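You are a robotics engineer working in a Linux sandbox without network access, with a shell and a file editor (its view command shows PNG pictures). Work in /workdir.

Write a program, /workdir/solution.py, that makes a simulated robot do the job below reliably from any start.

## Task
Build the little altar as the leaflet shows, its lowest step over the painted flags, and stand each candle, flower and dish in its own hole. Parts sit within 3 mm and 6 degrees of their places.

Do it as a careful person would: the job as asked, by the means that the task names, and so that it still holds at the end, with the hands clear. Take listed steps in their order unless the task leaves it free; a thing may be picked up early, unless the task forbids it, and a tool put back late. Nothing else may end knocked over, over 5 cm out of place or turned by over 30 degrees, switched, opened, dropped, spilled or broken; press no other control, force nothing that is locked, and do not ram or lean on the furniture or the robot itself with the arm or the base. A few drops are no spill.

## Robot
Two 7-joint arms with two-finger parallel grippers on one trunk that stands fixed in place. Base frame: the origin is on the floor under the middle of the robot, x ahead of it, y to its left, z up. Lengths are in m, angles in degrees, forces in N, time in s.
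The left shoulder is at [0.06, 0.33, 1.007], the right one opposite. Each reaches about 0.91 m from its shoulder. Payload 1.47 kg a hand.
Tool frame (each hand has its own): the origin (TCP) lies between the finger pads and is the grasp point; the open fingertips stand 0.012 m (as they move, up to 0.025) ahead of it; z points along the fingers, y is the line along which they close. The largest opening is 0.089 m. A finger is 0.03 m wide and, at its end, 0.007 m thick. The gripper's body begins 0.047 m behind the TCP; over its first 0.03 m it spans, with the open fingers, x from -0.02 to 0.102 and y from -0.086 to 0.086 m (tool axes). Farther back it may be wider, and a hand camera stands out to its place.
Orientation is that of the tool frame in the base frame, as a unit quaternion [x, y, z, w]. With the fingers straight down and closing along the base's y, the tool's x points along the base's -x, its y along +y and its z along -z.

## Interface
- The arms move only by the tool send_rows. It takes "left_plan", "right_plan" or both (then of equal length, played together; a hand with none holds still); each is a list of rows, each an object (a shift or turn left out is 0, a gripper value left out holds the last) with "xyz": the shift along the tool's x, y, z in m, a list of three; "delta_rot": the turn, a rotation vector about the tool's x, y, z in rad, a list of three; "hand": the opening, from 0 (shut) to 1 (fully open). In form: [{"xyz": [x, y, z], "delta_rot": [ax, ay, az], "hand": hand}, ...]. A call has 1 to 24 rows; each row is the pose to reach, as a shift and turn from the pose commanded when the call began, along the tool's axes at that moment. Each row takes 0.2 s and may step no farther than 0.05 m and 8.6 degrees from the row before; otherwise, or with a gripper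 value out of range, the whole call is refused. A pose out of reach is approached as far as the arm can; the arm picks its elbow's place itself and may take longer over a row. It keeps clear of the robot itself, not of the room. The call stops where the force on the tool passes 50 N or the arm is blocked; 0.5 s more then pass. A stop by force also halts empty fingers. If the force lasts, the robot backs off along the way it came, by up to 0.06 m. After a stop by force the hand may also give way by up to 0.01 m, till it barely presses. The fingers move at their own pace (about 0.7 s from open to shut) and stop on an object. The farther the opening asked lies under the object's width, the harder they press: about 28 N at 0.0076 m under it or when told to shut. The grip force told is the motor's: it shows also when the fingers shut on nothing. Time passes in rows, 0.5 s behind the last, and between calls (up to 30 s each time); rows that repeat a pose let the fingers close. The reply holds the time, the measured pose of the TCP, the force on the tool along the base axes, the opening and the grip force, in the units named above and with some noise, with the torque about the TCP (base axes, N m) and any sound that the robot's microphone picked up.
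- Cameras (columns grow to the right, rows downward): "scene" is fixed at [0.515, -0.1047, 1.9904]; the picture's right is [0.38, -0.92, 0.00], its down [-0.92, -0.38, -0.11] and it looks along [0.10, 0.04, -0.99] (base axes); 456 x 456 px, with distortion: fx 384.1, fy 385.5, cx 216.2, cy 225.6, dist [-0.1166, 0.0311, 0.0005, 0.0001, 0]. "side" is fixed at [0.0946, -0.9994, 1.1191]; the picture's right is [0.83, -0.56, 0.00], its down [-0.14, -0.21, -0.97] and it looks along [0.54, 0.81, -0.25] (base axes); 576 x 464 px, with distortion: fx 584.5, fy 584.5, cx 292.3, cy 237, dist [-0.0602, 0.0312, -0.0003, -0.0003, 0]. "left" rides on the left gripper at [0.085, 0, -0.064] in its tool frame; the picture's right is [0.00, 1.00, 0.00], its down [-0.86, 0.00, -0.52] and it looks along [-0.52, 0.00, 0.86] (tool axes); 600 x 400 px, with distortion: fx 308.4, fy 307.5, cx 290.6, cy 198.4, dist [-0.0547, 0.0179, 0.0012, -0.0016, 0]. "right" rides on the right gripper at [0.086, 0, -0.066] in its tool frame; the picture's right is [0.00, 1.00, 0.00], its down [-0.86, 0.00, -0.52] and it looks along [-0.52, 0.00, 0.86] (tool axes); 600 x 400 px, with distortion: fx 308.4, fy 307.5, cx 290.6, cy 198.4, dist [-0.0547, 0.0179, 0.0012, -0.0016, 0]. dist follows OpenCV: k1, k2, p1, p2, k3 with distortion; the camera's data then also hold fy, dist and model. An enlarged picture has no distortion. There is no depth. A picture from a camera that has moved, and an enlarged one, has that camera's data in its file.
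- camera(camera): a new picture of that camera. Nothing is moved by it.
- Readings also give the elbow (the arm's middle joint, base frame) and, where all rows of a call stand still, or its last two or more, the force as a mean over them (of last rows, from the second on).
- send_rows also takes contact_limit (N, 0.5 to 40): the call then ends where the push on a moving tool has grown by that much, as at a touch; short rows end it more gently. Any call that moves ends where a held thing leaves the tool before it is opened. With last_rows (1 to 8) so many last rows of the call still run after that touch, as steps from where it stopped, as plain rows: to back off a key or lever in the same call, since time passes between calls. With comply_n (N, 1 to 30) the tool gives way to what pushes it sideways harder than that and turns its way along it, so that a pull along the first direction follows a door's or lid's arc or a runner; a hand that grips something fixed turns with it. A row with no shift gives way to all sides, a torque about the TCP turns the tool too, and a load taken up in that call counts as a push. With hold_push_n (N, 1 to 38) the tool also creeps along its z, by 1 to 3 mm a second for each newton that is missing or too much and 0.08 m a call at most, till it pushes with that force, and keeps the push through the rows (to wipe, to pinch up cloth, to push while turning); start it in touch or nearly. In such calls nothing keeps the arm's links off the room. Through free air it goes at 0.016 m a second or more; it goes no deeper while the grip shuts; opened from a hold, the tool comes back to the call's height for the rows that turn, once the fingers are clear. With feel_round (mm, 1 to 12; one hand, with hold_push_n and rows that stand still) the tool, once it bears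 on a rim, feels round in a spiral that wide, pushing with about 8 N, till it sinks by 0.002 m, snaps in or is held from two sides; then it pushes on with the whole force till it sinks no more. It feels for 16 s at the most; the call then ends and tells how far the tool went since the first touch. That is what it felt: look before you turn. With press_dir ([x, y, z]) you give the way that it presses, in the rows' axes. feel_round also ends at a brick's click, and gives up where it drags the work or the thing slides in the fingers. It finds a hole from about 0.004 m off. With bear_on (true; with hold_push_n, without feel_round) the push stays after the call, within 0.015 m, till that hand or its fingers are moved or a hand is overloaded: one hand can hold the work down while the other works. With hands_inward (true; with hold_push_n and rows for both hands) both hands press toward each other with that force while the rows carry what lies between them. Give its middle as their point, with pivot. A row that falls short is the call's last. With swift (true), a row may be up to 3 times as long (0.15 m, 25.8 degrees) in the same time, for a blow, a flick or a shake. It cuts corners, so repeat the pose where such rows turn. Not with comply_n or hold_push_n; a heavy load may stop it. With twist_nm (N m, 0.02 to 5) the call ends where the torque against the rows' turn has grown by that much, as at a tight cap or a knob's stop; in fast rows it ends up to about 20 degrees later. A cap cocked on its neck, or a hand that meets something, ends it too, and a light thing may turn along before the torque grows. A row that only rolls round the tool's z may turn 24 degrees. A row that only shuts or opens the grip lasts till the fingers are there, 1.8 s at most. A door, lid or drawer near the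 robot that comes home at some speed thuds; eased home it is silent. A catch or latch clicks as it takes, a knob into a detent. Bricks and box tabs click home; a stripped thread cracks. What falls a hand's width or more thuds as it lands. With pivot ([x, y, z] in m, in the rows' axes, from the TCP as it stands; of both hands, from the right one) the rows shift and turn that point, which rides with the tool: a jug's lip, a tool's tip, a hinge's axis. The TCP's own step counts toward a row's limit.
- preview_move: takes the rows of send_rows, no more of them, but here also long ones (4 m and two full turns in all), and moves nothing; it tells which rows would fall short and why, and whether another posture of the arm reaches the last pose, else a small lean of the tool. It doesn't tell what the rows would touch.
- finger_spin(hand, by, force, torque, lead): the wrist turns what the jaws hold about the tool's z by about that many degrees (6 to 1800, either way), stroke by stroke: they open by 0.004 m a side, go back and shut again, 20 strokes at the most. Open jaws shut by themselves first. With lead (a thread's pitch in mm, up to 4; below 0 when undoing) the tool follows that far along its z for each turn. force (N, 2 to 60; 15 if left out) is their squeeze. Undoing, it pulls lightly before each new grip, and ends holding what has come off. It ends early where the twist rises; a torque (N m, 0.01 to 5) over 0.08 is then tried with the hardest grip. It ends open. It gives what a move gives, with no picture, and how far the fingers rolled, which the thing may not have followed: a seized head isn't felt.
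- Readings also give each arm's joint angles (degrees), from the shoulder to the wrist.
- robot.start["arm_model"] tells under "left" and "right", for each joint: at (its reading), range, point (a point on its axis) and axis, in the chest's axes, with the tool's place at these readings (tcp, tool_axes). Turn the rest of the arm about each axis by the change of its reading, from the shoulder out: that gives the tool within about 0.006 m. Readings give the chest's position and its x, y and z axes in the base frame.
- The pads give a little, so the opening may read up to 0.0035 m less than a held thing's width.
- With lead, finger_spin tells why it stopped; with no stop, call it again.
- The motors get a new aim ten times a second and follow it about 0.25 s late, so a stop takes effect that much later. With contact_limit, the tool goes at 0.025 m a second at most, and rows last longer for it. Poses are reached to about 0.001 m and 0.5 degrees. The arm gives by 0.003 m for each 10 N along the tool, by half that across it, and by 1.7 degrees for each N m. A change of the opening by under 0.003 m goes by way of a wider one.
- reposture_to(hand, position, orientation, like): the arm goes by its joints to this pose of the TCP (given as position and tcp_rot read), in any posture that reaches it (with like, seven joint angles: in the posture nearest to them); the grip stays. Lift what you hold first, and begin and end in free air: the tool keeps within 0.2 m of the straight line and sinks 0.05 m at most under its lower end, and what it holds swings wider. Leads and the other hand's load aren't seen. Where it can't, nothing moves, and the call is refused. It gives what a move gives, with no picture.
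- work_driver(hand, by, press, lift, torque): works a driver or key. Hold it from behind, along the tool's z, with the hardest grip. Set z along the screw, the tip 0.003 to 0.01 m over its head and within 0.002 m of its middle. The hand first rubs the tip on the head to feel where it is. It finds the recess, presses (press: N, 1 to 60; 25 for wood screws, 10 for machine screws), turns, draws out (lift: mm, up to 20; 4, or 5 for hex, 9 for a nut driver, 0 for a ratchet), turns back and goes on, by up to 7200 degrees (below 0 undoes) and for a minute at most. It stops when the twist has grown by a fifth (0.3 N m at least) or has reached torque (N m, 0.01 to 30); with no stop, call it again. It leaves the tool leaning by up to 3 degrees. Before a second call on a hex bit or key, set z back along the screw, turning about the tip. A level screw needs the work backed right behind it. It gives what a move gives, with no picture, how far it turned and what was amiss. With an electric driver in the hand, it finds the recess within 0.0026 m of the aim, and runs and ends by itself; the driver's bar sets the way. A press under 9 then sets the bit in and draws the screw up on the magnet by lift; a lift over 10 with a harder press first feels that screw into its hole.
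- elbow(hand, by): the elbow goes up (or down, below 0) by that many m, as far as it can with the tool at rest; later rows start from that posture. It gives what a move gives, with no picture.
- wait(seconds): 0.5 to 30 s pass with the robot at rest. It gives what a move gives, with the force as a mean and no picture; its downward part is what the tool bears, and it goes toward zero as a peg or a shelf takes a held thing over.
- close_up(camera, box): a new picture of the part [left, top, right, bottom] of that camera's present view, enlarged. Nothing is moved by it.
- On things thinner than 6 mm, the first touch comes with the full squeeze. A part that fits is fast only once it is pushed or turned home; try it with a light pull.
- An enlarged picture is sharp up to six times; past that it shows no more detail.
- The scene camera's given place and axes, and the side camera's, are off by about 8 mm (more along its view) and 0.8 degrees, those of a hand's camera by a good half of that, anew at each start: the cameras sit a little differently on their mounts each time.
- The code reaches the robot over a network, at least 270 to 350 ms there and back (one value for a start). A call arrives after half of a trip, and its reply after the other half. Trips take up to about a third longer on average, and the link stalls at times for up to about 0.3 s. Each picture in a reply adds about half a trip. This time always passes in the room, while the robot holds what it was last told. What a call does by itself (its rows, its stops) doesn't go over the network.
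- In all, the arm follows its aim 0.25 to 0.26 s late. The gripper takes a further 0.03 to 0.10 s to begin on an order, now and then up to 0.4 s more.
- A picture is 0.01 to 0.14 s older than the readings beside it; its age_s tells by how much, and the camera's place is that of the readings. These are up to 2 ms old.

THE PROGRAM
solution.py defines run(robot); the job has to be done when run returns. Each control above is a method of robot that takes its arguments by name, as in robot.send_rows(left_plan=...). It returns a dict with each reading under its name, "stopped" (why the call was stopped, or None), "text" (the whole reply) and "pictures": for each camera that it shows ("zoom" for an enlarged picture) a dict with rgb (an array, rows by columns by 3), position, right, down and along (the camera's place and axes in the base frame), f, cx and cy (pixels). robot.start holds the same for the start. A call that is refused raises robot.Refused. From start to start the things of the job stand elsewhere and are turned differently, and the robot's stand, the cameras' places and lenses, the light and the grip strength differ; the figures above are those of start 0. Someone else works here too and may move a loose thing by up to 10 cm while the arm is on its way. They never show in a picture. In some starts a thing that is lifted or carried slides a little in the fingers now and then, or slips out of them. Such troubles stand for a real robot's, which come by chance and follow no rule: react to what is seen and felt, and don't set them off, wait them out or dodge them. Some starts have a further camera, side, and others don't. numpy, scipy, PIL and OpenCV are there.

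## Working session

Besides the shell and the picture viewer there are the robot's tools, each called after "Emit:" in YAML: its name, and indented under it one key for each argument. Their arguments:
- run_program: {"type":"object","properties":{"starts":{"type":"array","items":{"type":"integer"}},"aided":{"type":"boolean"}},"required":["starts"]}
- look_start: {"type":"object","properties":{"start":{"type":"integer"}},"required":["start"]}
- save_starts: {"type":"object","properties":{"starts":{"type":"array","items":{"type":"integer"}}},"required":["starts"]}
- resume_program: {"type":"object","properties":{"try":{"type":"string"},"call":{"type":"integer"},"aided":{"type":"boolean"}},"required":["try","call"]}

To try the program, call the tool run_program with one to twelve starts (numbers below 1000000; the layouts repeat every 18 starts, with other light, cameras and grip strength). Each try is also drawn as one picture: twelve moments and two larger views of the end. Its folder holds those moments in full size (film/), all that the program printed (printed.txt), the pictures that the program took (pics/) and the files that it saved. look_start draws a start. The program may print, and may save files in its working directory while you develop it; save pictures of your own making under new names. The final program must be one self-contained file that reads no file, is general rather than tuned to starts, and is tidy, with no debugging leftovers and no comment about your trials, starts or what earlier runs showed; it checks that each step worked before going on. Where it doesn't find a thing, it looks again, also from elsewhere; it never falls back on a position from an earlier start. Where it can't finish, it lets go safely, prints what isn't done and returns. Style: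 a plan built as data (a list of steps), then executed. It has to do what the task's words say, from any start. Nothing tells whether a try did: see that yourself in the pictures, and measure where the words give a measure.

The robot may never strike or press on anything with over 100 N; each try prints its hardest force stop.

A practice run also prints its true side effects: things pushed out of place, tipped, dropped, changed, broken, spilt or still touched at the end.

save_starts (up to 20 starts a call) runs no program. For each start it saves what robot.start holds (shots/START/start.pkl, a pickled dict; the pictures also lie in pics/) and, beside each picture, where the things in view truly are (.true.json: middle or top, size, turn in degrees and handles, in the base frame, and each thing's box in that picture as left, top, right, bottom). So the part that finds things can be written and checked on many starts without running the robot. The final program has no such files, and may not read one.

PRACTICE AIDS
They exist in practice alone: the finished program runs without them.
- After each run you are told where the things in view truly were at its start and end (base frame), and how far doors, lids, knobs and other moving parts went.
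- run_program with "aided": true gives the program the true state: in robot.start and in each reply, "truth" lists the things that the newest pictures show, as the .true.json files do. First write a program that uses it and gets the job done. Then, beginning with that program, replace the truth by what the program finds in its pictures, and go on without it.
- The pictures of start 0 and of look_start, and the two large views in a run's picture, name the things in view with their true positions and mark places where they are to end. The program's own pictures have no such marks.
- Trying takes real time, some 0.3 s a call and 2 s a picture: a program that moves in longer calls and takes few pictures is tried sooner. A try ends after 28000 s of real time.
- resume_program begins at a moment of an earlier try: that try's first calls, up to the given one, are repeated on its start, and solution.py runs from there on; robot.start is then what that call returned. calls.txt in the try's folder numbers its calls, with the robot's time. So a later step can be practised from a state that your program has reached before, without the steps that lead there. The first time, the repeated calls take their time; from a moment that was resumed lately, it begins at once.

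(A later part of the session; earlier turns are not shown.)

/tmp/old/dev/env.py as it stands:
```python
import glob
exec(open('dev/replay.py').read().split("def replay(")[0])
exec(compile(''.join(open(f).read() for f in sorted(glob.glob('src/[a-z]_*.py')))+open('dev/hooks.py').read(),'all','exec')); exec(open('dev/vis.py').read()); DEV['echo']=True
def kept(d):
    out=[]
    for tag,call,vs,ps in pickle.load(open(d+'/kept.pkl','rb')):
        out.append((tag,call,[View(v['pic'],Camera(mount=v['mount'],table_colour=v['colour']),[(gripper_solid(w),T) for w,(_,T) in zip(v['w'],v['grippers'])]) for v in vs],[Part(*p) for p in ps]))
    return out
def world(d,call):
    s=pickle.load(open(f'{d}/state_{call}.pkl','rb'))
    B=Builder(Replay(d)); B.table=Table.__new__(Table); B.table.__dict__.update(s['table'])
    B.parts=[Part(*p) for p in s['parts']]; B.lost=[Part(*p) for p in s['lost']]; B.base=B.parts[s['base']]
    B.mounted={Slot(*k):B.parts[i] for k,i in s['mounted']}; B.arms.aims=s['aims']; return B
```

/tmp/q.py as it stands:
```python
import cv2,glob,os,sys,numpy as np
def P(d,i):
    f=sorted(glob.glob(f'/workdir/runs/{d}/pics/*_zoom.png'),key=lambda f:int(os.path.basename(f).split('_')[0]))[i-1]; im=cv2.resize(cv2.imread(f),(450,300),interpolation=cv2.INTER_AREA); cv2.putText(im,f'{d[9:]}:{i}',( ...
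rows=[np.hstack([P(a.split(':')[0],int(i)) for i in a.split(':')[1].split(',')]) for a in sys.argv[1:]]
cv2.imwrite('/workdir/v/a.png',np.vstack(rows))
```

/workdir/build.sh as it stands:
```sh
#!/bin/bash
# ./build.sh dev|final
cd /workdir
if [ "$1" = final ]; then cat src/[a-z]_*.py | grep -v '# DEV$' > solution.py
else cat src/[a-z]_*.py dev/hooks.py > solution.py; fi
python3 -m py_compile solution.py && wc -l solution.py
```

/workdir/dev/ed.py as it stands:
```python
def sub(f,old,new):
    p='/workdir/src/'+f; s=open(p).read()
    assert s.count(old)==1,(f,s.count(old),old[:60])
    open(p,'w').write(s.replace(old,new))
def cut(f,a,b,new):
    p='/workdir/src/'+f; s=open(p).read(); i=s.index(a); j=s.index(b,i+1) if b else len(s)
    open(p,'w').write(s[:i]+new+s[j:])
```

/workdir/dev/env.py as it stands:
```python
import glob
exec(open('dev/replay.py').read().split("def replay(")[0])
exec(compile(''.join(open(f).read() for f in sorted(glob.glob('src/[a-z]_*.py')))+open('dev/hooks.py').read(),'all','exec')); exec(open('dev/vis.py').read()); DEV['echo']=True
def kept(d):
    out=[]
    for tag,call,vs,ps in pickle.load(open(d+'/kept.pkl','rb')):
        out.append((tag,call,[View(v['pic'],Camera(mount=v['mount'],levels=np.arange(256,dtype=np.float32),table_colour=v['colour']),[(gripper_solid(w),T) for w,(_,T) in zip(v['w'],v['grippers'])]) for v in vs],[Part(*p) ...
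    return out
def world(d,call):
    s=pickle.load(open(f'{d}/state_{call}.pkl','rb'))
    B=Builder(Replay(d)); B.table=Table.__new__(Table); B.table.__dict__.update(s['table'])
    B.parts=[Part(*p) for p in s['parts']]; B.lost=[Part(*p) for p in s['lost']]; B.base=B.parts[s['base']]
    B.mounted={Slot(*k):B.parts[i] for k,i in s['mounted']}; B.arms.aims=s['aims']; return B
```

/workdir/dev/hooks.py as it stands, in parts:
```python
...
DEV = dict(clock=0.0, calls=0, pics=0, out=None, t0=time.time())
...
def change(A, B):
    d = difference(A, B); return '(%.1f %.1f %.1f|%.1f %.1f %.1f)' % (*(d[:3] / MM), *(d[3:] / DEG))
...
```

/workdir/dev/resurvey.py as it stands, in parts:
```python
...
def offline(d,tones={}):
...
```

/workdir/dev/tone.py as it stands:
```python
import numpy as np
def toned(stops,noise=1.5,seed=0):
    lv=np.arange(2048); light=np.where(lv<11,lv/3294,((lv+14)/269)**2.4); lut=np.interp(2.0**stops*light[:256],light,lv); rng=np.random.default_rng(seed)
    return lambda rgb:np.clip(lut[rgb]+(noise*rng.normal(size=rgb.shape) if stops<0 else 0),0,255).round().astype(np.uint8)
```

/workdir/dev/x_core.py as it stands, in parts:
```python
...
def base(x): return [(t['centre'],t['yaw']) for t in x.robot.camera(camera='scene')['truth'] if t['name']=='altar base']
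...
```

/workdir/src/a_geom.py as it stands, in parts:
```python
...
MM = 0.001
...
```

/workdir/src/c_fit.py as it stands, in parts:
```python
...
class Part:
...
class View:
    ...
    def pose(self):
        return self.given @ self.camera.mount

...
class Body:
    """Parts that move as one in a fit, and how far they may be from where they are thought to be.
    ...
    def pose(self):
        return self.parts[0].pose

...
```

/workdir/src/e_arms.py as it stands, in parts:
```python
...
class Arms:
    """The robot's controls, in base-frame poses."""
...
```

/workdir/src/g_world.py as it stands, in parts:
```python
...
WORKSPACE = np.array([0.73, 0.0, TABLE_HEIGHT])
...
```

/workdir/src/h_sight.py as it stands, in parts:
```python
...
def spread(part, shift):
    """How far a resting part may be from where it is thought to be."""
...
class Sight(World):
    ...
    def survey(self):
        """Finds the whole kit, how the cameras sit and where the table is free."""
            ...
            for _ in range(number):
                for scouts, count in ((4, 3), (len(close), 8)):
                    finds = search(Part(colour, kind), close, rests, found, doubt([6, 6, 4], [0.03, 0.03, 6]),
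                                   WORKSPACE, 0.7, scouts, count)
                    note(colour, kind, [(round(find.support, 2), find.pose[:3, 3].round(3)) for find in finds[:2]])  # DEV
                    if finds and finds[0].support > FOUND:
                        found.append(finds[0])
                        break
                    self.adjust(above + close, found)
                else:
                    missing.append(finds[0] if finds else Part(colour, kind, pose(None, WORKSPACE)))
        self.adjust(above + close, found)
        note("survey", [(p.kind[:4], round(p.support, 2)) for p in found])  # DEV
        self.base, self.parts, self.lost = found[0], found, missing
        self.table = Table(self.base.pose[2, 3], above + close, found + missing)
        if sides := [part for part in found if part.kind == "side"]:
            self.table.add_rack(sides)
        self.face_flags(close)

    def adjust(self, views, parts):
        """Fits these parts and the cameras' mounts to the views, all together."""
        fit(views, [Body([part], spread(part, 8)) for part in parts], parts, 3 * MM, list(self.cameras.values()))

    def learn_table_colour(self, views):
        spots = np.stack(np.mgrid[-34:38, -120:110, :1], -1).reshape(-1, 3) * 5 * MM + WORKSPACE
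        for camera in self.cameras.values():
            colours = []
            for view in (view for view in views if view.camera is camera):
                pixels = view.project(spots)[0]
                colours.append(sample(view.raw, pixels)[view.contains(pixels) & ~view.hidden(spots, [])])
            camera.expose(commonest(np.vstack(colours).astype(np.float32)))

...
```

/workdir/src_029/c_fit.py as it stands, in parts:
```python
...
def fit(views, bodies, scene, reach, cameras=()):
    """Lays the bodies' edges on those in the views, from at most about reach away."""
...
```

```bash
cd /workdir && cat > /tmp/e.py <<'EOF'
exec(open('/workdir/dev/ed.py').read())
sub('h_sight.py','''                    self.adjust(above + close, found)
                else:
                    missing.append(finds[0] if finds else Part(colour, kind, pose(None, WORKSPACE)))
        self.adjust(above + close, found)
''','''                else:
                    missing.append(finds[0] if finds else Part(colour, kind, pose(None, WORKSPACE)))
            bodies = [Body([part], spread(part, 8)) for part in found]
            fit(above + close, bodies, found, 3 * MM, list(self.cameras.values()))
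''')
cut('h_sight.py','    def adjust(self','    def learn_table_colour','')
EOF
python3 /tmp/e.py; cat > /tmp/t7.py <<'EOF'
import os,sys
os.environ['OMP_NUM_THREADS']=os.environ['OPENBLAS_NUM_THREADS']='1'
exec(open('dev/resurvey.py').read()); exec(open('dev/tone.py').read()); cv2.setNumThreads(1)
note=lambda *a:None
_search=search
def search(part,*a,**k):
    f=_search(part,*a,**k)
    if f and part.kind not in ('base',) and 'step' not in part.kind: FIRST[str(part)]=min(FIRST.get(str(part),1),f[0].support)
    return f
TRUE={'side':[(845,-272),(845,-328)],'cross':[(695,-320)],'post':[(645,-270),(645,-370)],'marigold':[(695,-270),(695,-370)],'candle':[(645,-320),(595,-320),(595,-270),(595,-370)]}
for job in sys.argv[1:]:
    d,*t=job.split(':'); tones={t[0]:toned(float(t[1]))} if t else {}
    B=offline('runs/'+d,tones); FIRST={}; t0=time.process_time()
    try: B.survey()
    except Trouble as e: print(job,'TROUBLE',e,flush=True); continue
    err=max(np.linalg.norm(np.array(TRUE[p.kind])-p.pose[:2,3]*1e3,axis=1).min() for p in B.parts if p.kind in TRUE)
    print(job[9:],' '.join(f'{k.split()[0][:3]}{k.split()[-1][:2]} {v*100:.0f}' for k,v in FIRST.items()),f'err {err:.1f} z {B.base.pose[2,3]*1e3:.1f} cpu {time.process_time()-t0:.0f}','LOST' if B.lost else '',*[f'{p} {p.support:.2f}' for p in B.lost],flush=True)
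EOF
(timeout 560 python3 /tmp/t7.py 030_start193 029_start175 029_start175:right:3 029_start171 029_start172 029_start174 029_start176 029_start177 > /tmp/o1.txt 2>&1 &
timeout 560 python3 /tmp/t7.py 029_start170:right:3 029_start179 029_start180 029_start181 030_start182 030_start183 030_start184 030_start185 > /tmp/o2.txt 2>&1; wait); cat /tmp/o1.txt /tmp/o2.txt
```

```text
193 woosi 83 yelma 66 grear 75 grecr 55 bluca 81 crebo 47 redpo 49 woopo 51 whica 69 err 0.7 z 739.7 cpu 56 
175 woosi 81 yelma 78 grear 85 grecr 69 bluca 84 crebo 73 redpo 57 woopo 60 whica 74 err 1.1 z 740.0 cpu 34 
175:right:3 woosi 81 yelma 72 grear 85 grecr 68 bluca 83 crebo 73 redpo 49 woopo 55 whica 73 err 1.1 z 739.9 cpu 60 
171 woosi 88 yelma 71 grear 87 grecr 69 bluca 92 crebo 73 redpo 51 woopo 60 whica 66 err 1.2 z 740.0 cpu 39 
172 woosi 89 yelma 77 grear 85 grecr 66 bluca 85 crebo 69 redpo 53 woopo 53 whica 70 err 0.4 z 740.5 cpu 38 
174 woosi 89 yelma 81 grear 81 grecr 66 bluca 84 crebo 75 redpo 59 woopo 58 whica 71 err 1.1 z 740.5 cpu 37 
176 woosi 87 yelma 77 grear 86 grecr 70 bluca 90 crebo 73 redpo 58 woopo 59 whica 75 err 1.1 z 740.4 cpu 39 
177 woosi 90 yelma 74 grear 84 grecr 66 bluca 87 crebo 76 redpo 58 woopo 62 whica 72 err 1.6 z 739.7 cpu 37 
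170:right:3 woosi 88 yelma 68 grear 80 grecr 69 bluca 81 crebo 68 redpo 54 woopo 51 whica 69 err 1.4 z 740.3 cpu 54 
179 woosi 88 yelma 78 grear 87 grecr 69 bluca 85 crebo 80 redpo 55 woopo 65 whica 74 err 1.2 z 740.1 cpu 48 
180 woosi 88 yelma 77 grear 83 grecr 70 bluca 89 crebo 72 redpo 57 woopo 52 whica 72 err 2.0 z 739.7 cpu 36 
181 woosi 84 yelma 73 grear 78 grecr 59 bluca 84 crebo 72 redpo 52 woopo 52 whica 66 err 1.2 z 740.0 cpu 37 
182 woosi 86 yelma 79 grear 88 grecr 71 bluca 89 crebo 78 redpo 60 woopo 61 whica 74 err 0.8 z 740.4 cpu 37 
183 woosi 88 yelma 77 grear 83 grecr 70 bluca 84 crebo 75 redpo 60 woopo 56 whica 71 err 0.9 z 739.9 cpu 41 
184 woosi 88 yelma 81 grear 91 grecr 72 bluca 88 crebo 80 redpo 57 woopo 60 whica 74 err 1.6 z 740.2 cpu 42 
185 woosi 90 yelma 79 grear 84 grecr 70 bluca 90 crebo 79 redpo 59 woopo 64 whica 75 err 0.8 z 740.0 cpu 37 
```

```bash
cd /workdir && cat > dev/expo.py <<'EOF'

# ---- DEV: expose a camera wrongly (starts whose cameras are all near normal)
_call = Arms.call
def _exposed(self, name, **kw):
    r = _call(self, name, **kw)
    if 'stops' not in DEV:
        P = self.robot.start['pictures']; k = int(np.asarray(P['scene']['rgb'], np.int64).sum()) % 4
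        DEV['stops'] = {} if np.median(P['right']['rgb']) > 160 else [{'left': 3}, {'right': 3, 'scene': -3}, {'left': 2.5, 'right': -3}, {'right': 3.3, 'left': -2.5, 'scene': 3}][k]
        print('exposure', DEV['stops'])
    s = DEV['stops'].get(kw.get('camera'))
    if s:
        lv = np.arange(2048); light = np.where(lv < 11, lv / 3294, ((lv + 14) / 269) ** 2.4); lut = np.interp(2.0 ** s * light[:256], light, lv)
        p = r['pictures']['zoom']; rgb = lut[np.asarray(p['rgb'])]
        p['rgb'] = np.clip(rgb + (1.5 * np.random.normal(size=rgb.shape) if s < 0 else 0), 0, 255).round().astype(np.uint8)
    return r
Arms.call = _exposed
EOF
grep -n -A14 "def call" src/e_arms.py; ./build.sh dev && cat dev/expo.py >> solution.py && python3 -m py_compile solution.py && rm -rf src_031 && cp -r src src_031
```

```text
111:    def call(self, control, **arguments):
112-        try:
113-            reply = getattr(self.robot, control)(**arguments)
114-        except self.robot.Refused as refusal:
115-            raise Trouble(f"{control} was refused: {refusal}") from refusal
116-        self.state.update(reply)
117-        return reply
118-
119-    def tool(self, hand):
120-        return pose(Rotation.from_quat(self.state[hand + "_tcp_rot"]).as_matrix(), self.state[hand + "_position"])
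121-
122-    def opening(self, hand):
123-        return self.state[hand + "_grip_width"]
124-
125-    def play(self, hand, poses, opening=None, **options):
2117 solution.py
```

Emit:
run_program:
  starts: [193,300,301,302,303,304,305]
  aided: true

```text
start 193: the program ran to its end; ended at 1276 s after 623 calls; force stops 0; side effects: none; picture: runs/032_start193/film.png
truly, at the start (base frame, m): altar base middle [0.759, -0.037, 0.751], turned -90.0 degrees; stepped side middle [0.845, -0.272, 0.8], turned -90.0 degrees; stepped side middle [0.845, -0.328, 0.8], turned -90.0 degrees; altar step middle [0.702, 0.164, 0.756], turned 4.0 degrees; altar step middle [0.737, 0.391, 0.754], turned 5.0 degrees; altar step middle [0.701, 0.266, 0.756], turned 0.0 degrees; wooden cross middle [0.695, -0.32, 0.799], turned -90.0 degrees; arch post middle [0.645, -0.27, 0.791], turned -90.0 degrees; potted marigold middle [0.695, -0.27, 0.772], turned -90.0 degrees; altar candle middle [0.645, -0.32, 0.773], turned -90.0 degrees; altar candle middle [0.595, -0.32, 0.773], turned -90.0 degrees; gourd bowl middle [0.61, 0.059, 0.753], turned -83.0 degrees; arch post middle [0.645, -0.37, 0.791], turned -90.0 degrees; potted marigold middle [0.695, -0.37, 0.772], turned -90.0 degrees; altar candle middle [0.595, -0.27, 0.773], turned -90.0 degrees; altar candle middle [0.595, -0.37, 0.773], turned -90.0 degrees
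truly, at the end (base frame, m): altar base middle [0.627, -0.059, 0.751], turned -91.0 degrees; stepped side middle [0.628, 0.041, 0.802], turned -91.0 degrees; stepped side middle [0.626, -0.16, 0.802], turned -91.0 degrees; altar step middle [0.567, -0.059, 0.796], turned -91.0 degrees; altar step middle [0.627, -0.06, 0.826], turned -91.0 degrees; altar step middle [0.687, -0.06, 0.856], turned -91.0 degrees; wooden cross middle [0.686, -0.06, 0.903], turned -91.0 degrees; arch post middle [0.689, 0.058, 0.895], turned -88.0 degrees; potted marigold middle [0.687, 0.0, 0.877], turned -58.0 degrees; altar candle middle [0.626, -0.132, 0.847], turned 0.0 degrees; altar candle middle [0.627, -0.036, 0.847], turned 3.0 degrees; gourd bowl middle [0.568, 0.008, 0.807], turned -106.0 degrees; arch post middle [0.685, -0.179, 0.895], turned -64.0 degrees; potted marigold middle [0.686, -0.121, 0.877], turned -73.0 degrees; altar candle middle [0.629, 0.012, 0.847], turned 16.0 degrees; altar candle middle [0.627, -0.083, 0.847], turned 10.0 degrees
exposure {}
The altar is built.

start 300: the program ran to its end; ended at 1387 s after 662 calls; force stops 0; side effects: none; picture: runs/032_start300/film.png
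truly, at the start (base frame, m): altar base middle [0.79, -0.064, 0.751], turned -95.0 degrees; stepped side middle [0.845, -0.272, 0.8], turned -90.0 degrees; stepped side middle [0.845, -0.328, 0.8], turned -90.0 degrees; altar step middle [0.741, 0.164, 0.756], turned 2.0 degrees; altar step middle [0.666, 0.378, 0.756], turned -6.0 degrees; altar step middle [0.698, 0.281, 0.756], turned 3.0 degrees; wooden cross middle [0.695, -0.32, 0.799], turned -90.0 degrees; arch post middle [0.645, -0.27, 0.791], turned -90.0 degrees; potted marigold middle [0.695, -0.27, 0.772], turned -90.0 degrees; altar candle middle [0.645, -0.32, 0.773], turned -90.0 degrees; altar candle middle [0.595, -0.32, 0.773], turned -90.0 degrees; gourd bowl middle [0.608, 0.044, 0.753], turned -84.0 degrees; arch post middle [0.645, -0.37, 0.791], turned -90.0 degrees; potted marigold middle [0.695, -0.37, 0.772], turned -90.0 degrees; altar candle middle [0.595, -0.27, 0.773], turned -90.0 degrees; altar candle middle [0.595, -0.37, 0.773], turned -90.0 degrees
truly, at the end (base frame, m): altar base middle [0.627, -0.059, 0.751], turned -91.0 degrees; stepped side middle [0.629, 0.041, 0.802], turned -91.0 degrees; stepped side middle [0.626, -0.159, 0.802], turned -91.0 degrees; altar step middle [0.568, -0.058, 0.796], turned -91.0 degrees; altar step middle [0.627, -0.059, 0.826], turned -91.0 degrees; altar step middle [0.687, -0.061, 0.856], turned -91.0 degrees; wooden cross middle [0.688, -0.061, 0.903], turned -91.0 degrees; arch post middle [0.689, 0.057, 0.895], turned -89.0 degrees; potted marigold middle [0.688, 0.0, 0.877], turned -55.0 degrees; altar candle middle [0.626, -0.131, 0.847], turned -3.0 degrees; altar candle middle [0.627, -0.083, 0.847], turned 8.0 degrees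; gourd bowl middle [0.566, -0.126, 0.807], turned -87.0 degrees; arch post middle [0.685, -0.179, 0.895], turned -80.0 degrees; potted marigold middle [0.686, -0.12, 0.877], turned -62.0 degrees; altar candle middle [0.629, 0.013, 0.847], turned 6.0 degrees; altar candle middle [0.627, -0.035, 0.847], turned 15.0 degrees
exposure {'left': 3}
The altar is built.

start 301: the program ran to its end; ended at 1287 s after 629 calls; force stops 0; side effects: none; picture: runs/032_start301/film.png
truly, at the start (base frame, m): altar base middle [0.759, -0.037, 0.751], turned -90.0 degrees; stepped side middle [0.845, -0.272, 0.8], turned -90.0 degrees; stepped side middle [0.845, -0.328, 0.8], turned -90.0 degrees; altar step middle [0.702, 0.164, 0.756], turned 4.0 degrees; altar step middle [0.737, 0.391, 0.754], turned 5.0 degrees; altar step middle [0.701, 0.266, 0.756], turned 0.0 degrees; wooden cross middle [0.695, -0.32, 0.799], turned -90.0 degrees; arch post middle [0.645, -0.27, 0.791], turned -90.0 degrees; potted marigold middle [0.695, -0.27, 0.772], turned -90.0 degrees; altar candle middle [0.645, -0.32, 0.773], turned -90.0 degrees; altar candle middle [0.595, -0.32, 0.773], turned -90.0 degrees; gourd bowl middle [0.61, 0.059, 0.753], turned -83.0 degrees; arch post middle [0.645, -0.37, 0.791], turned -90.0 degrees; potted marigold middle [0.695, -0.37, 0.772], turned -90.0 degrees; altar candle middle [0.595, -0.27, 0.773], turned -90.0 degrees; altar candle middle [0.595, -0.37, 0.773], turned -90.0 degrees
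truly, at the end (base frame, m): altar base middle [0.627, -0.06, 0.751], turned -91.0 degrees; stepped side middle [0.629, 0.04, 0.802], turned -91.0 degrees; stepped side middle [0.626, -0.16, 0.802], turned -91.0 degrees; altar step middle [0.567, -0.059, 0.796], turned -91.0 degrees; altar step middle [0.627, -0.06, 0.826], turned -91.0 degrees; altar step middle [0.687, -0.061, 0.856], turned -91.0 degrees; wooden cross middle [0.687, -0.06, 0.903], turned -91.0 degrees; arch post middle [0.689, 0.057, 0.895], turned -91.0 degrees; potted marigold middle [0.688, -0.001, 0.877], turned -51.0 degrees; altar candle middle [0.626, -0.131, 0.847], turned -2.0 degrees; altar candle middle [0.628, -0.036, 0.847], turned 7.0 degrees; gourd bowl middle [0.568, 0.009, 0.807], turned -104.0 degrees; arch post middle [0.685, -0.179, 0.895], turned -80.0 degrees; potted marigold middle [0.686, -0.121, 0.877], turned -70.0 degrees; altar candle middle [0.629, 0.013, 0.847], turned -2.0 degrees; altar candle middle [0.627, -0.084, 0.847], turned 14.0 degrees
exposure {'right': 3.3, 'left': -2.5, 'scene': 3}
The altar is built.

start 302: the program ran to its end; ended at 2710 s after 965 calls; force stops 0; side effects: none; picture: runs/032_start302/film.png
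truly, at the start (base frame, m): altar base middle [0.772, -0.058, 0.751], turned -77.0 degrees; stepped side middle [0.845, -0.272, 0.8], turned -90.0 degrees; stepped side middle [0.845, -0.328, 0.8], turned -90.0 degrees; altar step middle [0.719, 0.17, 0.756], turned 1.0 degrees; altar step middle [0.736, 0.343, 0.756], turned 0.0 degrees; altar step middle [0.72, 0.263, 0.756], turned 2.0 degrees; wooden cross middle [0.695, -0.32, 0.799], turned -90.0 degrees; arch post middle [0.645, -0.27, 0.791], turned -90.0 degrees; potted marigold middle [0.695, -0.27, 0.772], turned -90.0 degrees; altar candle middle [0.645, -0.32, 0.773], turned -90.0 degrees; altar candle middle [0.595, -0.32, 0.773], turned -90.0 degrees; gourd bowl middle [0.588, -0.004, 0.753], turned -91.0 degrees; arch post middle [0.645, -0.37, 0.791], turned -90.0 degrees; potted marigold middle [0.695, -0.37, 0.772], turned -90.0 degrees; altar candle middle [0.595, -0.27, 0.773], turned -90.0 degrees; altar candle middle [0.595, -0.37, 0.773], turned -90.0 degrees
truly, at the end (base frame, m): altar base middle [0.772, -0.058, 0.751], turned -77.0 degrees; stepped side middle [0.845, -0.272, 0.8], turned -90.0 degrees; stepped side middle [0.845, -0.328, 0.8], turned -90.0 degrees; altar step middle [0.719, 0.17, 0.756], turned 1.0 degrees; altar step middle [0.736, 0.343, 0.756], turned 0.0 degrees; altar step middle [0.72, 0.263, 0.756], turned 2.0 degrees; wooden cross middle [0.695, -0.32, 0.799], turned -90.0 degrees; arch post middle [0.645, -0.27, 0.791], turned -90.0 degrees; potted marigold middle [0.695, -0.27, 0.772], turned -90.0 degrees; altar candle middle [0.645, -0.32, 0.773], turned -90.0 degrees; altar candle middle [0.595, -0.32, 0.773], turned -90.0 degrees; gourd bowl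 middle [0.588, -0.004, 0.753], turned -91.0 degrees; arch post middle [0.645, -0.37, 0.791], turned -90.0 degrees; potted marigold middle [0.695, -0.37, 0.772], turned -90.0 degrees; altar candle middle [0.595, -0.27, 0.773], turned -90.0 degrees; altar candle middle [0.595, -0.37, 0.773], turned -90.0 degrees
exposure {'left': 2.5, 'right': -3}
Trouble in the step mount: the wood side isn't to be seen
Trouble in the step mount: the wood side isn't to be seen
Trouble in the step mount: the wood side isn't to be seen
Trouble in the step mount: the wood side isn't to be seen
Trouble in the step mount: the wood side isn't to be seen
Trouble in the step mount: the wood side isn't to be seen
Trouble in the step mount: the green arch isn't to be seen
Trouble in the step mount: the green arch isn't to be seen
Trouble in the step mount: the green arch isn't to be seen
Trouble in the step mount: the blue candle isn't to be seen
Stopped, because the blue candle isn't to be seen. Not done:
   mount wood side at (0, -100, 22)
   draw_base
   mount wood side at (0, 100, 22)
   mount purple step at (-60, 0, 52)
   mount orange step at (0, 0, 82)
   mount pink step at (60, 0, 112)
   mount green cross at (60, 0, 120)
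   mount yellow marigold at (60, -60, 120)
   mount yellow marigold at (60, 60, 120)
   mount wood post at (60, -118, 120)
   mount wood post at (60, 118, 120)
   mount green arch at (60, 0, 190)
   mount white candle at (0, -72, 90)
   mount blue candle at (0, -24, 90)
   mount blue candle at (0, 24, 90)
   mount white candle at (0, 72, 90)
   mount red pot at (-60, 0, 60)
   mount cream bowl at (-60, -68, 60)
   mount cream bowl at (-60, 68, 60)
   inspect

start 303: the program ran to its end; ended at 1387 s after 669 calls; force stops 0; side effects: none; picture: runs/032_start303/film.png
truly, at the start (base frame, m): altar base middle [0.789, -0.062, 0.751], turned -70.0 degrees; stepped side middle [0.845, -0.272, 0.8], turned -90.0 degrees; stepped side middle [0.845, -0.328, 0.8], turned -90.0 degrees; altar step middle [0.741, 0.161, 0.756], turned 1.0 degrees; altar step middle [0.74, 0.393, 0.754], turned -1.0 degrees; altar step middle [0.758, 0.268, 0.756], turned 0.0 degrees; wooden cross middle [0.695, -0.32, 0.799], turned -90.0 degrees; arch post middle [0.645, -0.27, 0.791], turned -90.0 degrees; potted marigold middle [0.695, -0.27, 0.772], turned -90.0 degrees; altar candle middle [0.645, -0.32, 0.773], turned -90.0 degrees; altar candle middle [0.595, -0.32, 0.773], turned -90.0 degrees; gourd bowl middle [0.585, 0.071, 0.753], turned -76.0 degrees; arch post middle [0.645, -0.37, 0.791], turned -90.0 degrees; potted marigold middle [0.695, -0.37, 0.772], turned -90.0 degrees; altar candle middle [0.595, -0.27, 0.773], turned -90.0 degrees; altar candle middle [0.595, -0.37, 0.773], turned -90.0 degrees
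truly, at the end (base frame, m): altar base middle [0.626, -0.065, 0.751], turned -90.0 degrees; stepped side middle [0.626, -0.165, 0.802], turned -90.0 degrees; stepped side middle [0.628, 0.035, 0.802], turned -90.0 degrees; altar step middle [0.566, -0.065, 0.796], turned -91.0 degrees; altar step middle [0.627, -0.065, 0.826], turned -91.0 degrees; altar step middle [0.687, -0.065, 0.856], turned -90.0 degrees; wooden cross middle [0.686, -0.065, 0.903], turned -90.0 degrees; arch post middle [0.688, 0.052, 0.895], turned -73.0 degrees; potted marigold middle [0.687, -0.005, 0.877], turned -159.0 degrees; altar candle middle [0.627, -0.137, 0.847], turned -12.0 degrees; altar candle middle [0.627, -0.041, 0.847], turned 4.0 degrees; gourd bowl middle [0.566, -0.133, 0.807], turned -105.0 degrees; arch post middle [0.686, -0.183, 0.895], turned -77.0 degrees; potted marigold middle [0.686, -0.125, 0.877], turned -48.0 degrees; altar candle middle [0.628, 0.007, 0.847], turned -1.0 degrees; altar candle middle [0.627, -0.089, 0.847], turned 12.0 degrees
exposure {'right': 3.3, 'left': -2.5, 'scene': 3}
Trouble in the step mount: the pink step slipped out of the fingers
The altar is built.

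start 304: the program ran to its end; ended at 1307 s after 629 calls; force stops 0; side effects: none; picture: runs/032_start304/film.png
truly, at the start (base frame, m): altar base middle [0.807, -0.025, 0.751], turned -93.0 degrees; stepped side middle [0.845, -0.272, 0.8], turned -90.0 degrees; stepped side middle [0.845, -0.328, 0.8], turned -90.0 degrees; altar step middle [0.722, 0.175, 0.756], turned 0.0 degrees; altar step middle [0.773, 0.373, 0.756], turned -1.0 degrees; altar step middle [0.737, 0.285, 0.756], turned -2.0 degrees; wooden cross middle [0.695, -0.32, 0.799], turned -90.0 degrees; arch post middle [0.645, -0.27, 0.791], turned -90.0 degrees; potted marigold middle [0.695, -0.27, 0.772], turned -90.0 degrees; altar candle middle [0.645, -0.32, 0.773], turned -90.0 degrees; altar candle middle [0.595, -0.32, 0.773], turned -90.0 degrees; gourd bowl middle [0.598, 0.091, 0.753], turned -119.0 degrees; arch post middle [0.645, -0.37, 0.791], turned -90.0 degrees; potted marigold middle [0.695, -0.37, 0.772], turned -90.0 degrees; altar candle middle [0.595, -0.27, 0.773], turned -90.0 degrees; altar candle middle [0.595, -0.37, 0.773], turned -90.0 degrees
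truly, at the end (base frame, m): altar base middle [0.626, -0.06, 0.751], turned -91.0 degrees; stepped side middle [0.625, -0.16, 0.802], turned -91.0 degrees; stepped side middle [0.628, 0.04, 0.802], turned -91.0 degrees; altar step middle [0.567, -0.058, 0.796], turned -91.0 degrees; altar step middle [0.627, -0.06, 0.826], turned -91.0 degrees; altar step middle [0.687, -0.06, 0.856], turned -91.0 degrees; wooden cross middle [0.687, -0.061, 0.903], turned -91.0 degrees; arch post middle [0.689, 0.058, 0.895], turned -87.0 degrees; potted marigold middle [0.688, 0.0, 0.877], turned -53.0 degrees; altar candle middle [0.626, -0.131, 0.847], turned 6.0 degrees; altar candle middle [0.628, -0.035, 0.847], turned 0.0 degrees; gourd bowl middle [0.568, 0.009, 0.807], turned -153.0 degrees; arch post middle [0.684, -0.178, 0.895], turned -78.0 degrees; potted marigold middle [0.686, -0.12, 0.877], turned -60.0 degrees; altar candle middle [0.628, 0.012, 0.847], turned -7.0 degrees; altar candle middle [0.627, -0.084, 0.847], turned 8.0 degrees
exposure {'right': 3.3, 'left': -2.5, 'scene': 3}
The altar is built.

start 305: the program ran to its end; ended at 1283 s after 637 calls; force stops 0; side effects: none; picture: runs/032_start305/film.png
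truly, at the start (base frame, m): altar base middle [0.791, -0.053, 0.751], turned -115.0 degrees; stepped side middle [0.845, -0.272, 0.8], turned -90.0 degrees; stepped side middle [0.845, -0.328, 0.8], turned -90.0 degrees; altar step middle [0.701, 0.171, 0.756], turned 2.0 degrees; altar step middle [0.722, 0.371, 0.756], turned -1.0 degrees; altar step middle [0.701, 0.258, 0.756], turned 1.0 degrees; wooden cross middle [0.695, -0.32, 0.799], turned -90.0 degrees; arch post middle [0.645, -0.27, 0.791], turned -90.0 degrees; potted marigold middle [0.695, -0.27, 0.772], turned -90.0 degrees; altar candle middle [0.645, -0.32, 0.773], turned -90.0 degrees; altar candle middle [0.595, -0.32, 0.773], turned -90.0 degrees; gourd bowl middle [0.59, 0.083, 0.753], turned -86.0 degrees; arch post middle [0.645, -0.37, 0.791], turned -90.0 degrees; potted marigold middle [0.695, -0.37, 0.772], turned -90.0 degrees; altar candle middle [0.595, -0.27, 0.773], turned -90.0 degrees; altar candle middle [0.595, -0.37, 0.773], turned -90.0 degrees
truly, at the end (base frame, m): altar base middle [0.628, -0.059, 0.751], turned -91.0 degrees; stepped side middle [0.626, -0.159, 0.802], turned -91.0 degrees; stepped side middle [0.63, 0.041, 0.802], turned -91.0 degrees; altar step middle [0.568, -0.059, 0.796], turned -91.0 degrees; altar step middle [0.627, -0.06, 0.826], turned -91.0 degrees; altar step middle [0.688, -0.061, 0.856], turned -91.0 degrees; wooden cross middle [0.688, -0.061, 0.903], turned -91.0 degrees; arch post middle [0.691, 0.057, 0.895], turned -89.0 degrees; potted marigold middle [0.689, -0.001, 0.877], turned -50.0 degrees; altar candle middle [0.626, -0.132, 0.847], turned 8.0 degrees; altar candle middle [0.628, -0.036, 0.847], turned 0.0 degrees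; gourd bowl middle [0.57, 0.009, 0.807], turned -117.0 degrees; arch post middle [0.686, -0.179, 0.895], turned -74.0 degrees; potted marigold middle [0.687, -0.121, 0.877], turned -67.0 degrees; altar candle middle [0.629, 0.013, 0.847], turned -3.0 degrees; altar candle middle [0.627, -0.084, 0.847], turned 6.0 degrees
exposure {'right': 3, 'scene': -3}
The altar is built.
```

```bash
cd /workdir && ./build.sh final && cp solution.py cand_031.py && head -30 runs/032_start302/log.txt | cut -c1-260; python3 - <<'EOF'
import cv2,glob,os,numpy as np
F=sorted(glob.glob('runs/032_start302/pics/*_zoom.png'),key=lambda f:int(os.path.basename(f).split('_')[0]))
print([np.median(cv2.imread(f).reshape(-1,3),axis=0)[::-1].astype(int).tolist() for f in F[:13]])
EOF
python3 /tmp/q.py 032_start302:2,4,6 032_start302:7,9,11
```

```text
2047 solution.py
[0 p0 0s c1] == survey
[44 p13 86s c9] base 0.9 [ 0.778 -0.062  0.718]
[44 p13 86s c11] purple step 0.98 [0.72  0.168 0.743]
[44 p13 86s c12] pink step 0.99 [0.722 0.261 0.741]
[44 p13 86s c14] orange step 0.99 [0.738 0.342 0.74 ]
[44 p13 86s c32] wood side [((0.27), array([ 0.844, -0.269,  0.762])), ((0.16), array([0.51 , 0.022, 0.752]))]
[44 p13 86s c67] wood side [((0.27), array([ 0.844, -0.269,  0.762])), ((0.24), array([0.504, 0.287, 0.758]))]
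[44 p13 86s c81] wood side [((0.27), array([ 0.844, -0.269,  0.762])), ((0.16), array([0.51 , 0.022, 0.752]))]
[44 p13 86s c111] wood side [((0.27), array([ 0.844, -0.269,  0.762])), ((0.24), array([0.504, 0.287, 0.758]))]
[44 p13 86s c112] yellow marigold [((0.34), array([ 0.697, -0.269,  0.757])), ((0.33), array([ 0.695, -0.386,  0.758]))]
[44 p13 86s c113] yellow marigold [((0.38), array([ 0.699, -0.279,  0.752])), ((0.33), array([ 0.697, -0.346,  0.757]))]
[44 p13 86s c114] yellow marigold [((0.34), array([ 0.697, -0.269,  0.757])), ((0.33), array([ 0.695, -0.386,  0.758]))]
[44 p13 86s c115] yellow marigold [((0.38), array([ 0.699, -0.279,  0.752])), ((0.33), array([ 0.697, -0.346,  0.757]))]
[44 p13 86s c123] green arch [((0.29), array([ 0.761, -0.479,  0.734])), ((0.22), array([ 0.71 , -0.478,  0.734]))]
[44 p13 86s c143] green arch [((0.29), array([ 0.761, -0.479,  0.734])), ((0.26), array([ 0.76 , -0.492,  0.73 ]))]
[44 p13 86s c149] green cross [((0.3), array([ 0.698, -0.329,  0.752])), ((0.22), array([ 0.69 , -0.305,  0.757]))]
[44 p13 86s c162] green cross [((0.3), array([ 0.698, -0.329,  0.752])), ((0.23), array([0.505, 0.323, 0.746]))]
[44 p13 86s c163] blue candle [((0.27), array([ 0.581, -0.364,  0.755])), ((0.27), array([ 0.61 , -0.314,  0.753]))]
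[44 p13 86s c164] blue candle [((0.32), array([ 0.601, -0.334,  0.755])), ((0.27), array([ 0.581, -0.364,  0.755]))]
[44 p13 86s c164] blue candle [((0.27), array([ 0.581, -0.364,  0.755])), ((0.27), array([ 0.61 , -0.314,  0.753]))]
[44 p13 86s c164] blue candle [((0.32), array([ 0.601, -0.334,  0.755])), ((0.27), array([ 0.581, -0.364,  0.755]))]
[44 p13 86s c166] cream bowl [((0.43), array([ 0.588, -0.003,  0.747])), ((0.35), array([ 0.574, -0.14 ,  0.747]))]
[44 p13 86s c168] cream bowl [((0.43), array([ 0.588, -0.003,  0.747])), ((0.35), array([ 0.574, -0.14 ,  0.747]))]
[44 p13 86s c169] cream bowl [((0.43), array([ 0.588, -0.003,  0.747])), ((0.35), array([ 0.574, -0.14 ,  0.747]))]
[44 p13 86s c171] cream bowl [((0.43), array([ 0.588, -0.003,  0.747])), ((0.35), array([ 0.574, -0.14 ,  0.747]))]
[44 p13 86s c172] red pot [((0.37), array([ 0.584, -0.068,  0.748])), ((0.17), array([0.68 , 0.553, 0.745]))]
[44 p13 86s c175] red pot [((0.37), array([ 0.584, -0.068,  0.748])), ((0.22), array([0.546, 0.515, 0.746]))]
[44 p13 86s c176] wood post [((0.24), array([ 0.505, -0.037,  0.759])), ((0.24), array([ 0.912, -0.33 ,  0.755]))]
[44 p13 86s c180] wood post [((0.25), array([ 0.913, -0.331,  0.757])), ((0.25), array([ 0.505, -0.037,  0.758]))]
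[44 p13 86s c181] wood post [((0.24), array([ 0.505, -0.037,  0.759])), ((0.24), array([ 0.912, -0.33 ,  0.755]))]
[[91, 69, 50], [86, 64, 48], [87, 67, 48], [92, 66, 46], [91, 66, 47], [84, 61, 44], [95, 69, 50], [84, 62, 43], [79, 58, 44], [80, 61, 46], [77, 59, 45], [81, 59, 46], [94, 71, 53]]
```

View /workdir/v/a.png

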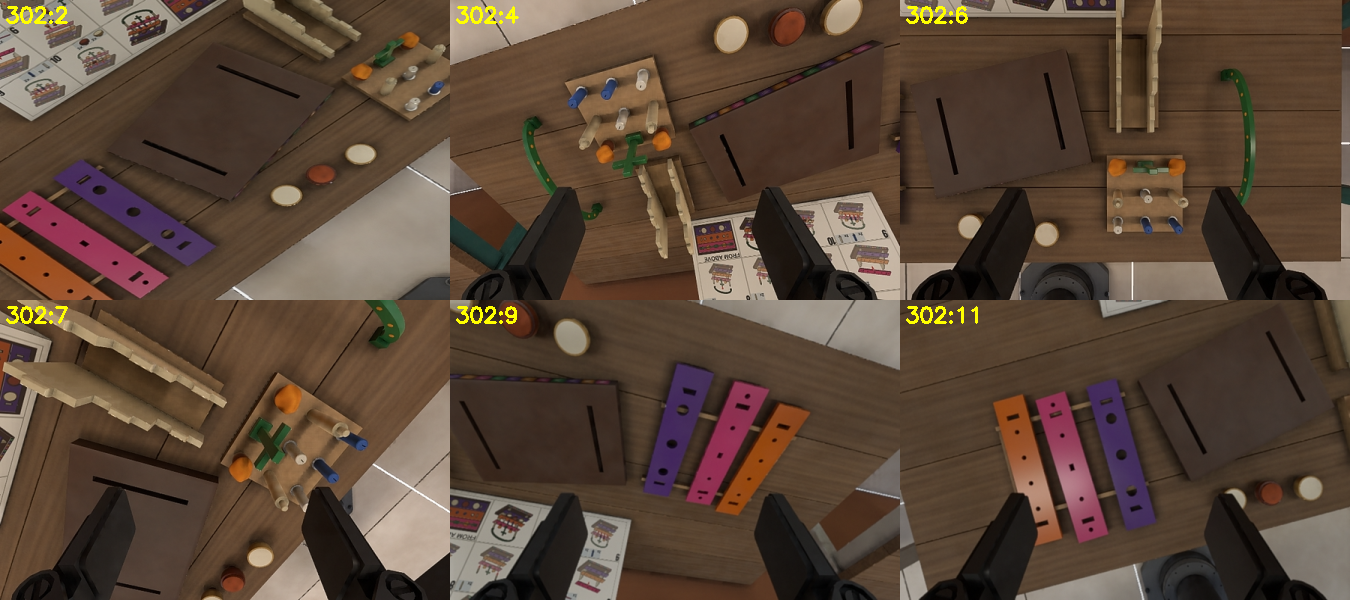

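```bash
cd /workdir && cat > /tmp/t8.py <<'EOF'
import os,sys
os.environ['OMP_NUM_THREADS']=os.environ['OPENBLAS_NUM_THREADS']='1'
exec(open('dev/resurvey.py').read()); exec(open('dev/tone.py').read()); cv2.setNumThreads(1)
note=lambda *a:None
class Stop(BaseException): pass
_cal=calibrate; _fit=fit
def calibrate(views,landmarks,spread):
    global fit
    log=[]
    def fit(v,b,*a,**k):
        r=_fit(v,b,*a,**k); p=b[0].parts[0]
        if v[0].camera is B.cameras['right']: log.append(f'{p.kind[:4]} {p.support:.2f}')
        return r
    r=_cal(views,landmarks,spread); fit=_fit
    print('  right views:',log,'mount',change(B.cameras['right'].mount,pose()),'base',(landmarks[0].pose[:3,3]*1e3).round(1),flush=True); N.append(1)
    if len(N)==2: raise Stop()
    return r
for job in sys.argv[1:]:
    d,*t=job.split(':'); tones={t[i]:toned(float(t[i+1])) for i in range(0,len(t),2)}
    B=offline('runs/'+d,tones); N=[]; print(job)
    try: B.survey()
    except Stop: print('  table',B.cameras['right'].table_colour)
EOF
(python3 /tmp/t8.py 032_start302 032_start302:right:-3 032_start302:right:-2 > /tmp/o1.txt 2>&1 & python3 /tmp/t8.py 032_start302:right:-3:left:2.5 030_start193 029_start175 > /tmp/o2.txt 2>&1; wait); cat /tmp/o1.txt /tmp/o2.txt
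```

```text
032_start302
  right views: ['base 0.71', 'base 0.88', 'base 0.82', 'base 0.53', 'base 0.69', 'purp 0.84', 'pink 0.87', 'oran 0.92'] mount (0.4 3.9 -1.7|-0.2 -0.1 0.2) base [774.1 -57.9 740.7]
  right views: ['base 0.75', 'base 0.88', 'base 0.81', 'base 0.77', 'base 0.81', 'purp 0.84', 'pink 0.88', 'oran 0.92'] mount (-0.2 4.1 -1.5|-0.1 -0.1 0.1) base [773.4 -58.  740.6]
  table [92.6 68.  47.5]
032_start302:right:-3
  right views: ['base 0.48', 'base 0.71', 'base 0.64', 'base 0.56', 'base 0.62', 'purp 0.84', 'pink 0.87', 'oran 0.92'] mount (-0.5 5.5 -4.2|0.1 0.1 0.3) base [774.1 -57.8 741.1]
  right views: ['base 0.59', 'base 0.56', 'base 0.64', 'base 0.71', 'base 0.70', 'purp 0.84', 'pink 0.88', 'oran 0.92'] mount (-0.4 4.3 -1.6|-0.1 -0.0 0.1) base [773.4 -58.  740.7]
  table [92.12 68.   48.7 ]
032_start302:right:-2
  right views: ['base 0.61', 'base 0.56', 'base 0.64', 'base 0.55', 'base 0.63', 'purp 0.84', 'pink 0.87', 'oran 0.91'] mount (-1.3 -2.6 -2.3|-0.5 -0.0 -0.1) base [777.3 -57.2 740.8]
  right views: ['base 0.65', 'base 0.57', 'base 0.65', 'base 0.69', 'base 0.73', 'purp 0.83', 'pink 0.88', 'oran 0.91'] mount (-0.2 4.3 -1.6|-0.1 -0.1 0.1) base [773.4 -58.  740.7]
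  table [91.17 68.   46.61]
032_start302:right:-3:left:2.5
  right views: ['base 0.48', 'base 0.71', 'base 0.64', 'base 0.56', 'base 0.62', 'purp 0.84', 'pink 0.87', 'oran 0.92'] mount (-0.2 4.8 -3.7|0.0 0.0 0.3) base [774.3 -57.6 740.6]
  right views: ['base 0.59', 'base 0.57', 'base 0.64', 'base 0.71', 'base 0.70', 'purp 0.84', 'pink 0.88', 'oran 0.92'] mount (-0.4 4.0 -1.3|-0.1 -0.0 0.1) base [773.5 -57.9 740.3]
  table [92.12 68.   48.7 ]
030_start193
  right views: ['base 0.77', 'base 0.88', 'base 0.73', 'base 0.58', 'base 0.85', 'purp 0.76', 'pink 0.73', 'oran 0.48'] mount (3.1 -1.5 -0.7|0.2 0.6 0.3) base [759.  -37.3 739.5]
  right views: ['base 0.77', 'base 0.88', 'base 0.73', 'base 0.56', 'base 0.85', 'purp 0.79', 'pink 0.82', 'oran 0.24'] mount (4.6 -2.3 0.5|0.2 0.3 1.0) base [762.4 -37.8 739.5]
  table [86.01 68.   49.99]
029_start175
  right views: ['base 0.81', 'base 0.87', 'base 0.80', 'base 0.55', 'base 0.84', 'purp 0.80', 'pink 0.90', 'oran 0.18'] mount (-4.5 -1.3 -6.2|0.1 -0.0 0.5) base [758.5 -37.3 740.2]
  right views: ['base 0.82', 'base 0.88', 'base 0.81', 'base 0.58', 'base 0.83', 'purp 0.80', 'pink 0.91', 'oran 0.76'] mount (-3.5 -1.6 -5.3|0.1 -0.2 1.0) base [760.6 -37.7 740.2]
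  table [87.97 68.   48.03]
```

```bash
cd /workdir && sed -i 's/toned(float(t\[i+1\]))/toned(float(t[i+1]),seed=int(os.environ.get("SEED",0))+len(DONE))/; s/^for job in sys.argv\[1:\]:/DONE=[]\nfor job in sys.argv[1:]:\n    DONE.append(1)/' /tmp/t8.py && J=032_start302:right:-3:left:2.5 && (SEED=10 python3 /tmp/t8.py $J $J $J $J $J $J > /tmp/o1.txt 2>&1 & SEED=20 python3 /tmp/t8.py $J $J $J $J $J $J > /tmp/o2.txt 2>&1; wait); cat /tmp/o1.txt /tmp/o2.txt | grep -v "table\|^032" | sed "s/'//g; s/right views: //; s/base //g" | cut -c1-170; grep -n "survey" runs/032_start302/log.txt | cut -c1-200
```

```text
  [0.50, 0.56, 0.67, 0.51, 0.62, purp 0.83, pink 0.87, oran 0.92] mount (0.4 5.0 -4.2|0.1 0.0 0.3) [774.5 -57.6 740.4]
  [0.60, 0.57, 0.67, 0.70, 0.70, purp 0.84, pink 0.87, oran 0.91] mount (-0.4 4.0 -1.3|-0.1 -0.0 0.1) [773.6 -57.9 740.3]
  [0.45, 0.78, 0.68, 0.51, 0.62, purp 0.84, pink 0.88, oran 0.92] mount (0.6 4.8 -4.0|0.0 -0.0 0.3) [774.6 -57.5 740.4]
  [0.59, 0.58, 0.67, 0.69, 0.72, purp 0.83, pink 0.88, oran 0.92] mount (-0.3 4.0 -1.4|-0.1 -0.0 0.1) [773.6 -57.9 740.3]
  [0.51, 0.51, 0.67, 0.51, 0.70, purp 0.84, pink 0.87, oran 0.92] mount (2.4 3.2 -4.8|-0.0 -0.1 0.2) [775.6 -57.6 740.2]
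  [0.58, 0.56, 0.70, 0.71, 0.71, purp 0.83, pink 0.87, oran 0.91] mount (-0.2 4.0 -1.3|-0.1 -0.1 0.1) [773.5 -58.  740.3]
  [0.55, 0.77, 0.64, 0.49, 0.60, purp 0.83, pink 0.87, oran 0.92] mount (0.4 3.6 -1.6|-0.2 -0.1 0.2) [774.3 -57.7 740.3]
  [0.63, 0.54, 0.64, 0.64, 0.69, purp 0.83, pink 0.87, oran 0.92] mount (-0.1 4.1 -1.3|-0.1 -0.1 0.1) [773.4 -57.9 740.3]
  [0.52, 0.57, 0.69, 0.49, 0.60, purp 0.83, pink 0.87, oran 0.92] mount (1.0 4.9 -4.3|0.0 -0.0 0.3) [774.6 -57.5 740.4]
  [0.58, 0.58, 0.69, 0.68, 0.71, purp 0.83, pink 0.88, oran 0.92] mount (-0.2 4.0 -1.4|-0.1 -0.1 0.1) [773.4 -58.  740.3]
  [0.48, 0.77, 0.67, 0.52, 0.62, purp 0.83, pink 0.87, oran 0.91] mount (-0.3 4.8 -3.5|0.0 0.0 0.3) [774.2 -57.7 740.5]
  [0.59, 0.57, 0.69, 0.68, 0.74, purp 0.83, pink 0.87, oran 0.91] mount (-0.2 4.0 -1.3|-0.1 -0.1 0.1) [773.4 -58.  740.3]
  [0.52, 0.74, 0.65, 0.50, 0.69, purp 0.83, pink 0.87, oran 0.90] mount (0.6 5.1 -4.1|0.1 0.0 0.3) [774.5 -57.7 740.4]
  [0.60, 0.59, 0.64, 0.68, 0.69, purp 0.83, pink 0.87, oran 0.90] mount (-0.2 4.1 -1.4|-0.1 -0.1 0.1) [773.5 -57.9 740.4]
  [0.54, 0.74, 0.70, 0.55, 0.63, purp 0.83, pink 0.87, oran 0.92] mount (-0.7 4.7 -2.9|-0.0 0.0 0.2) [774.  -57.8 740.7]
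  [0.60, 0.58, 0.67, 0.68, 0.73, purp 0.84, pink 0.87, oran 0.92] mount (-0.2 4.1 -1.4|-0.1 -0.1 0.1) [773.4 -57.9 740.4]
  [0.50, 0.55, 0.64, 0.47, 0.60, purp 0.82, pink 0.87, oran 0.92] mount (0.0 5.0 -4.0|0.0 0.0 0.3) [774.5 -57.6 740.5]
  [0.61, 0.57, 0.62, 0.65, 0.70, purp 0.82, pink 0.87, oran 0.92] mount (-0.4 4.0 -1.3|-0.1 -0.0 0.1) [773.5 -57.9 740.3]
  [0.51, 0.73, 0.65, 0.50, 0.68, purp 0.82, pink 0.87, oran 0.92] mount (-0.6 4.6 -2.7|-0.0 0.0 0.2) [774.5 -57.7 740.2]
  [0.58, 0.76, 0.65, 0.66, 0.68, purp 0.83, pink 0.87, oran 0.92] mount (-0.1 4.0 -1.4|-0.1 -0.1 0.1) [773.4 -57.9 740.4]
  [0.47, 0.55, 0.63, 0.50, 0.58, purp 0.82, pink 0.87, oran 0.92] mount (1.1 1.4 -5.2|-0.1 -0.0 0.2) [776.3 -57.4 740.5]
  [0.60, 0.56, 0.64, 0.67, 0.68, purp 0.82, pink 0.87, oran 0.92] mount (-0.1 4.0 -1.4|-0.1 -0.1 0.1) [773.5 -58.  740.3]
  [0.47, 0.56, 0.67, 0.51, 0.59, purp 0.83, pink 0.87, oran 0.92] mount (1.1 4.9 -4.4|0.1 -0.0 0.3) [774.7 -57.5 740.4]
  [0.58, 0.56, 0.68, 0.68, 0.69, purp 0.82, pink 0.88, oran 0.92] mount (-0.3 4.0 -1.3|-0.1 -0.0 0.1) [773.6 -57.9 740.2]
1:[0 p0 0s c1] == survey
36:[44 p13 86s c195] survey [('base', (0.52)), ('purp', (0.87)), ('pink', (0.92)), ('oran', (0.8))]
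```

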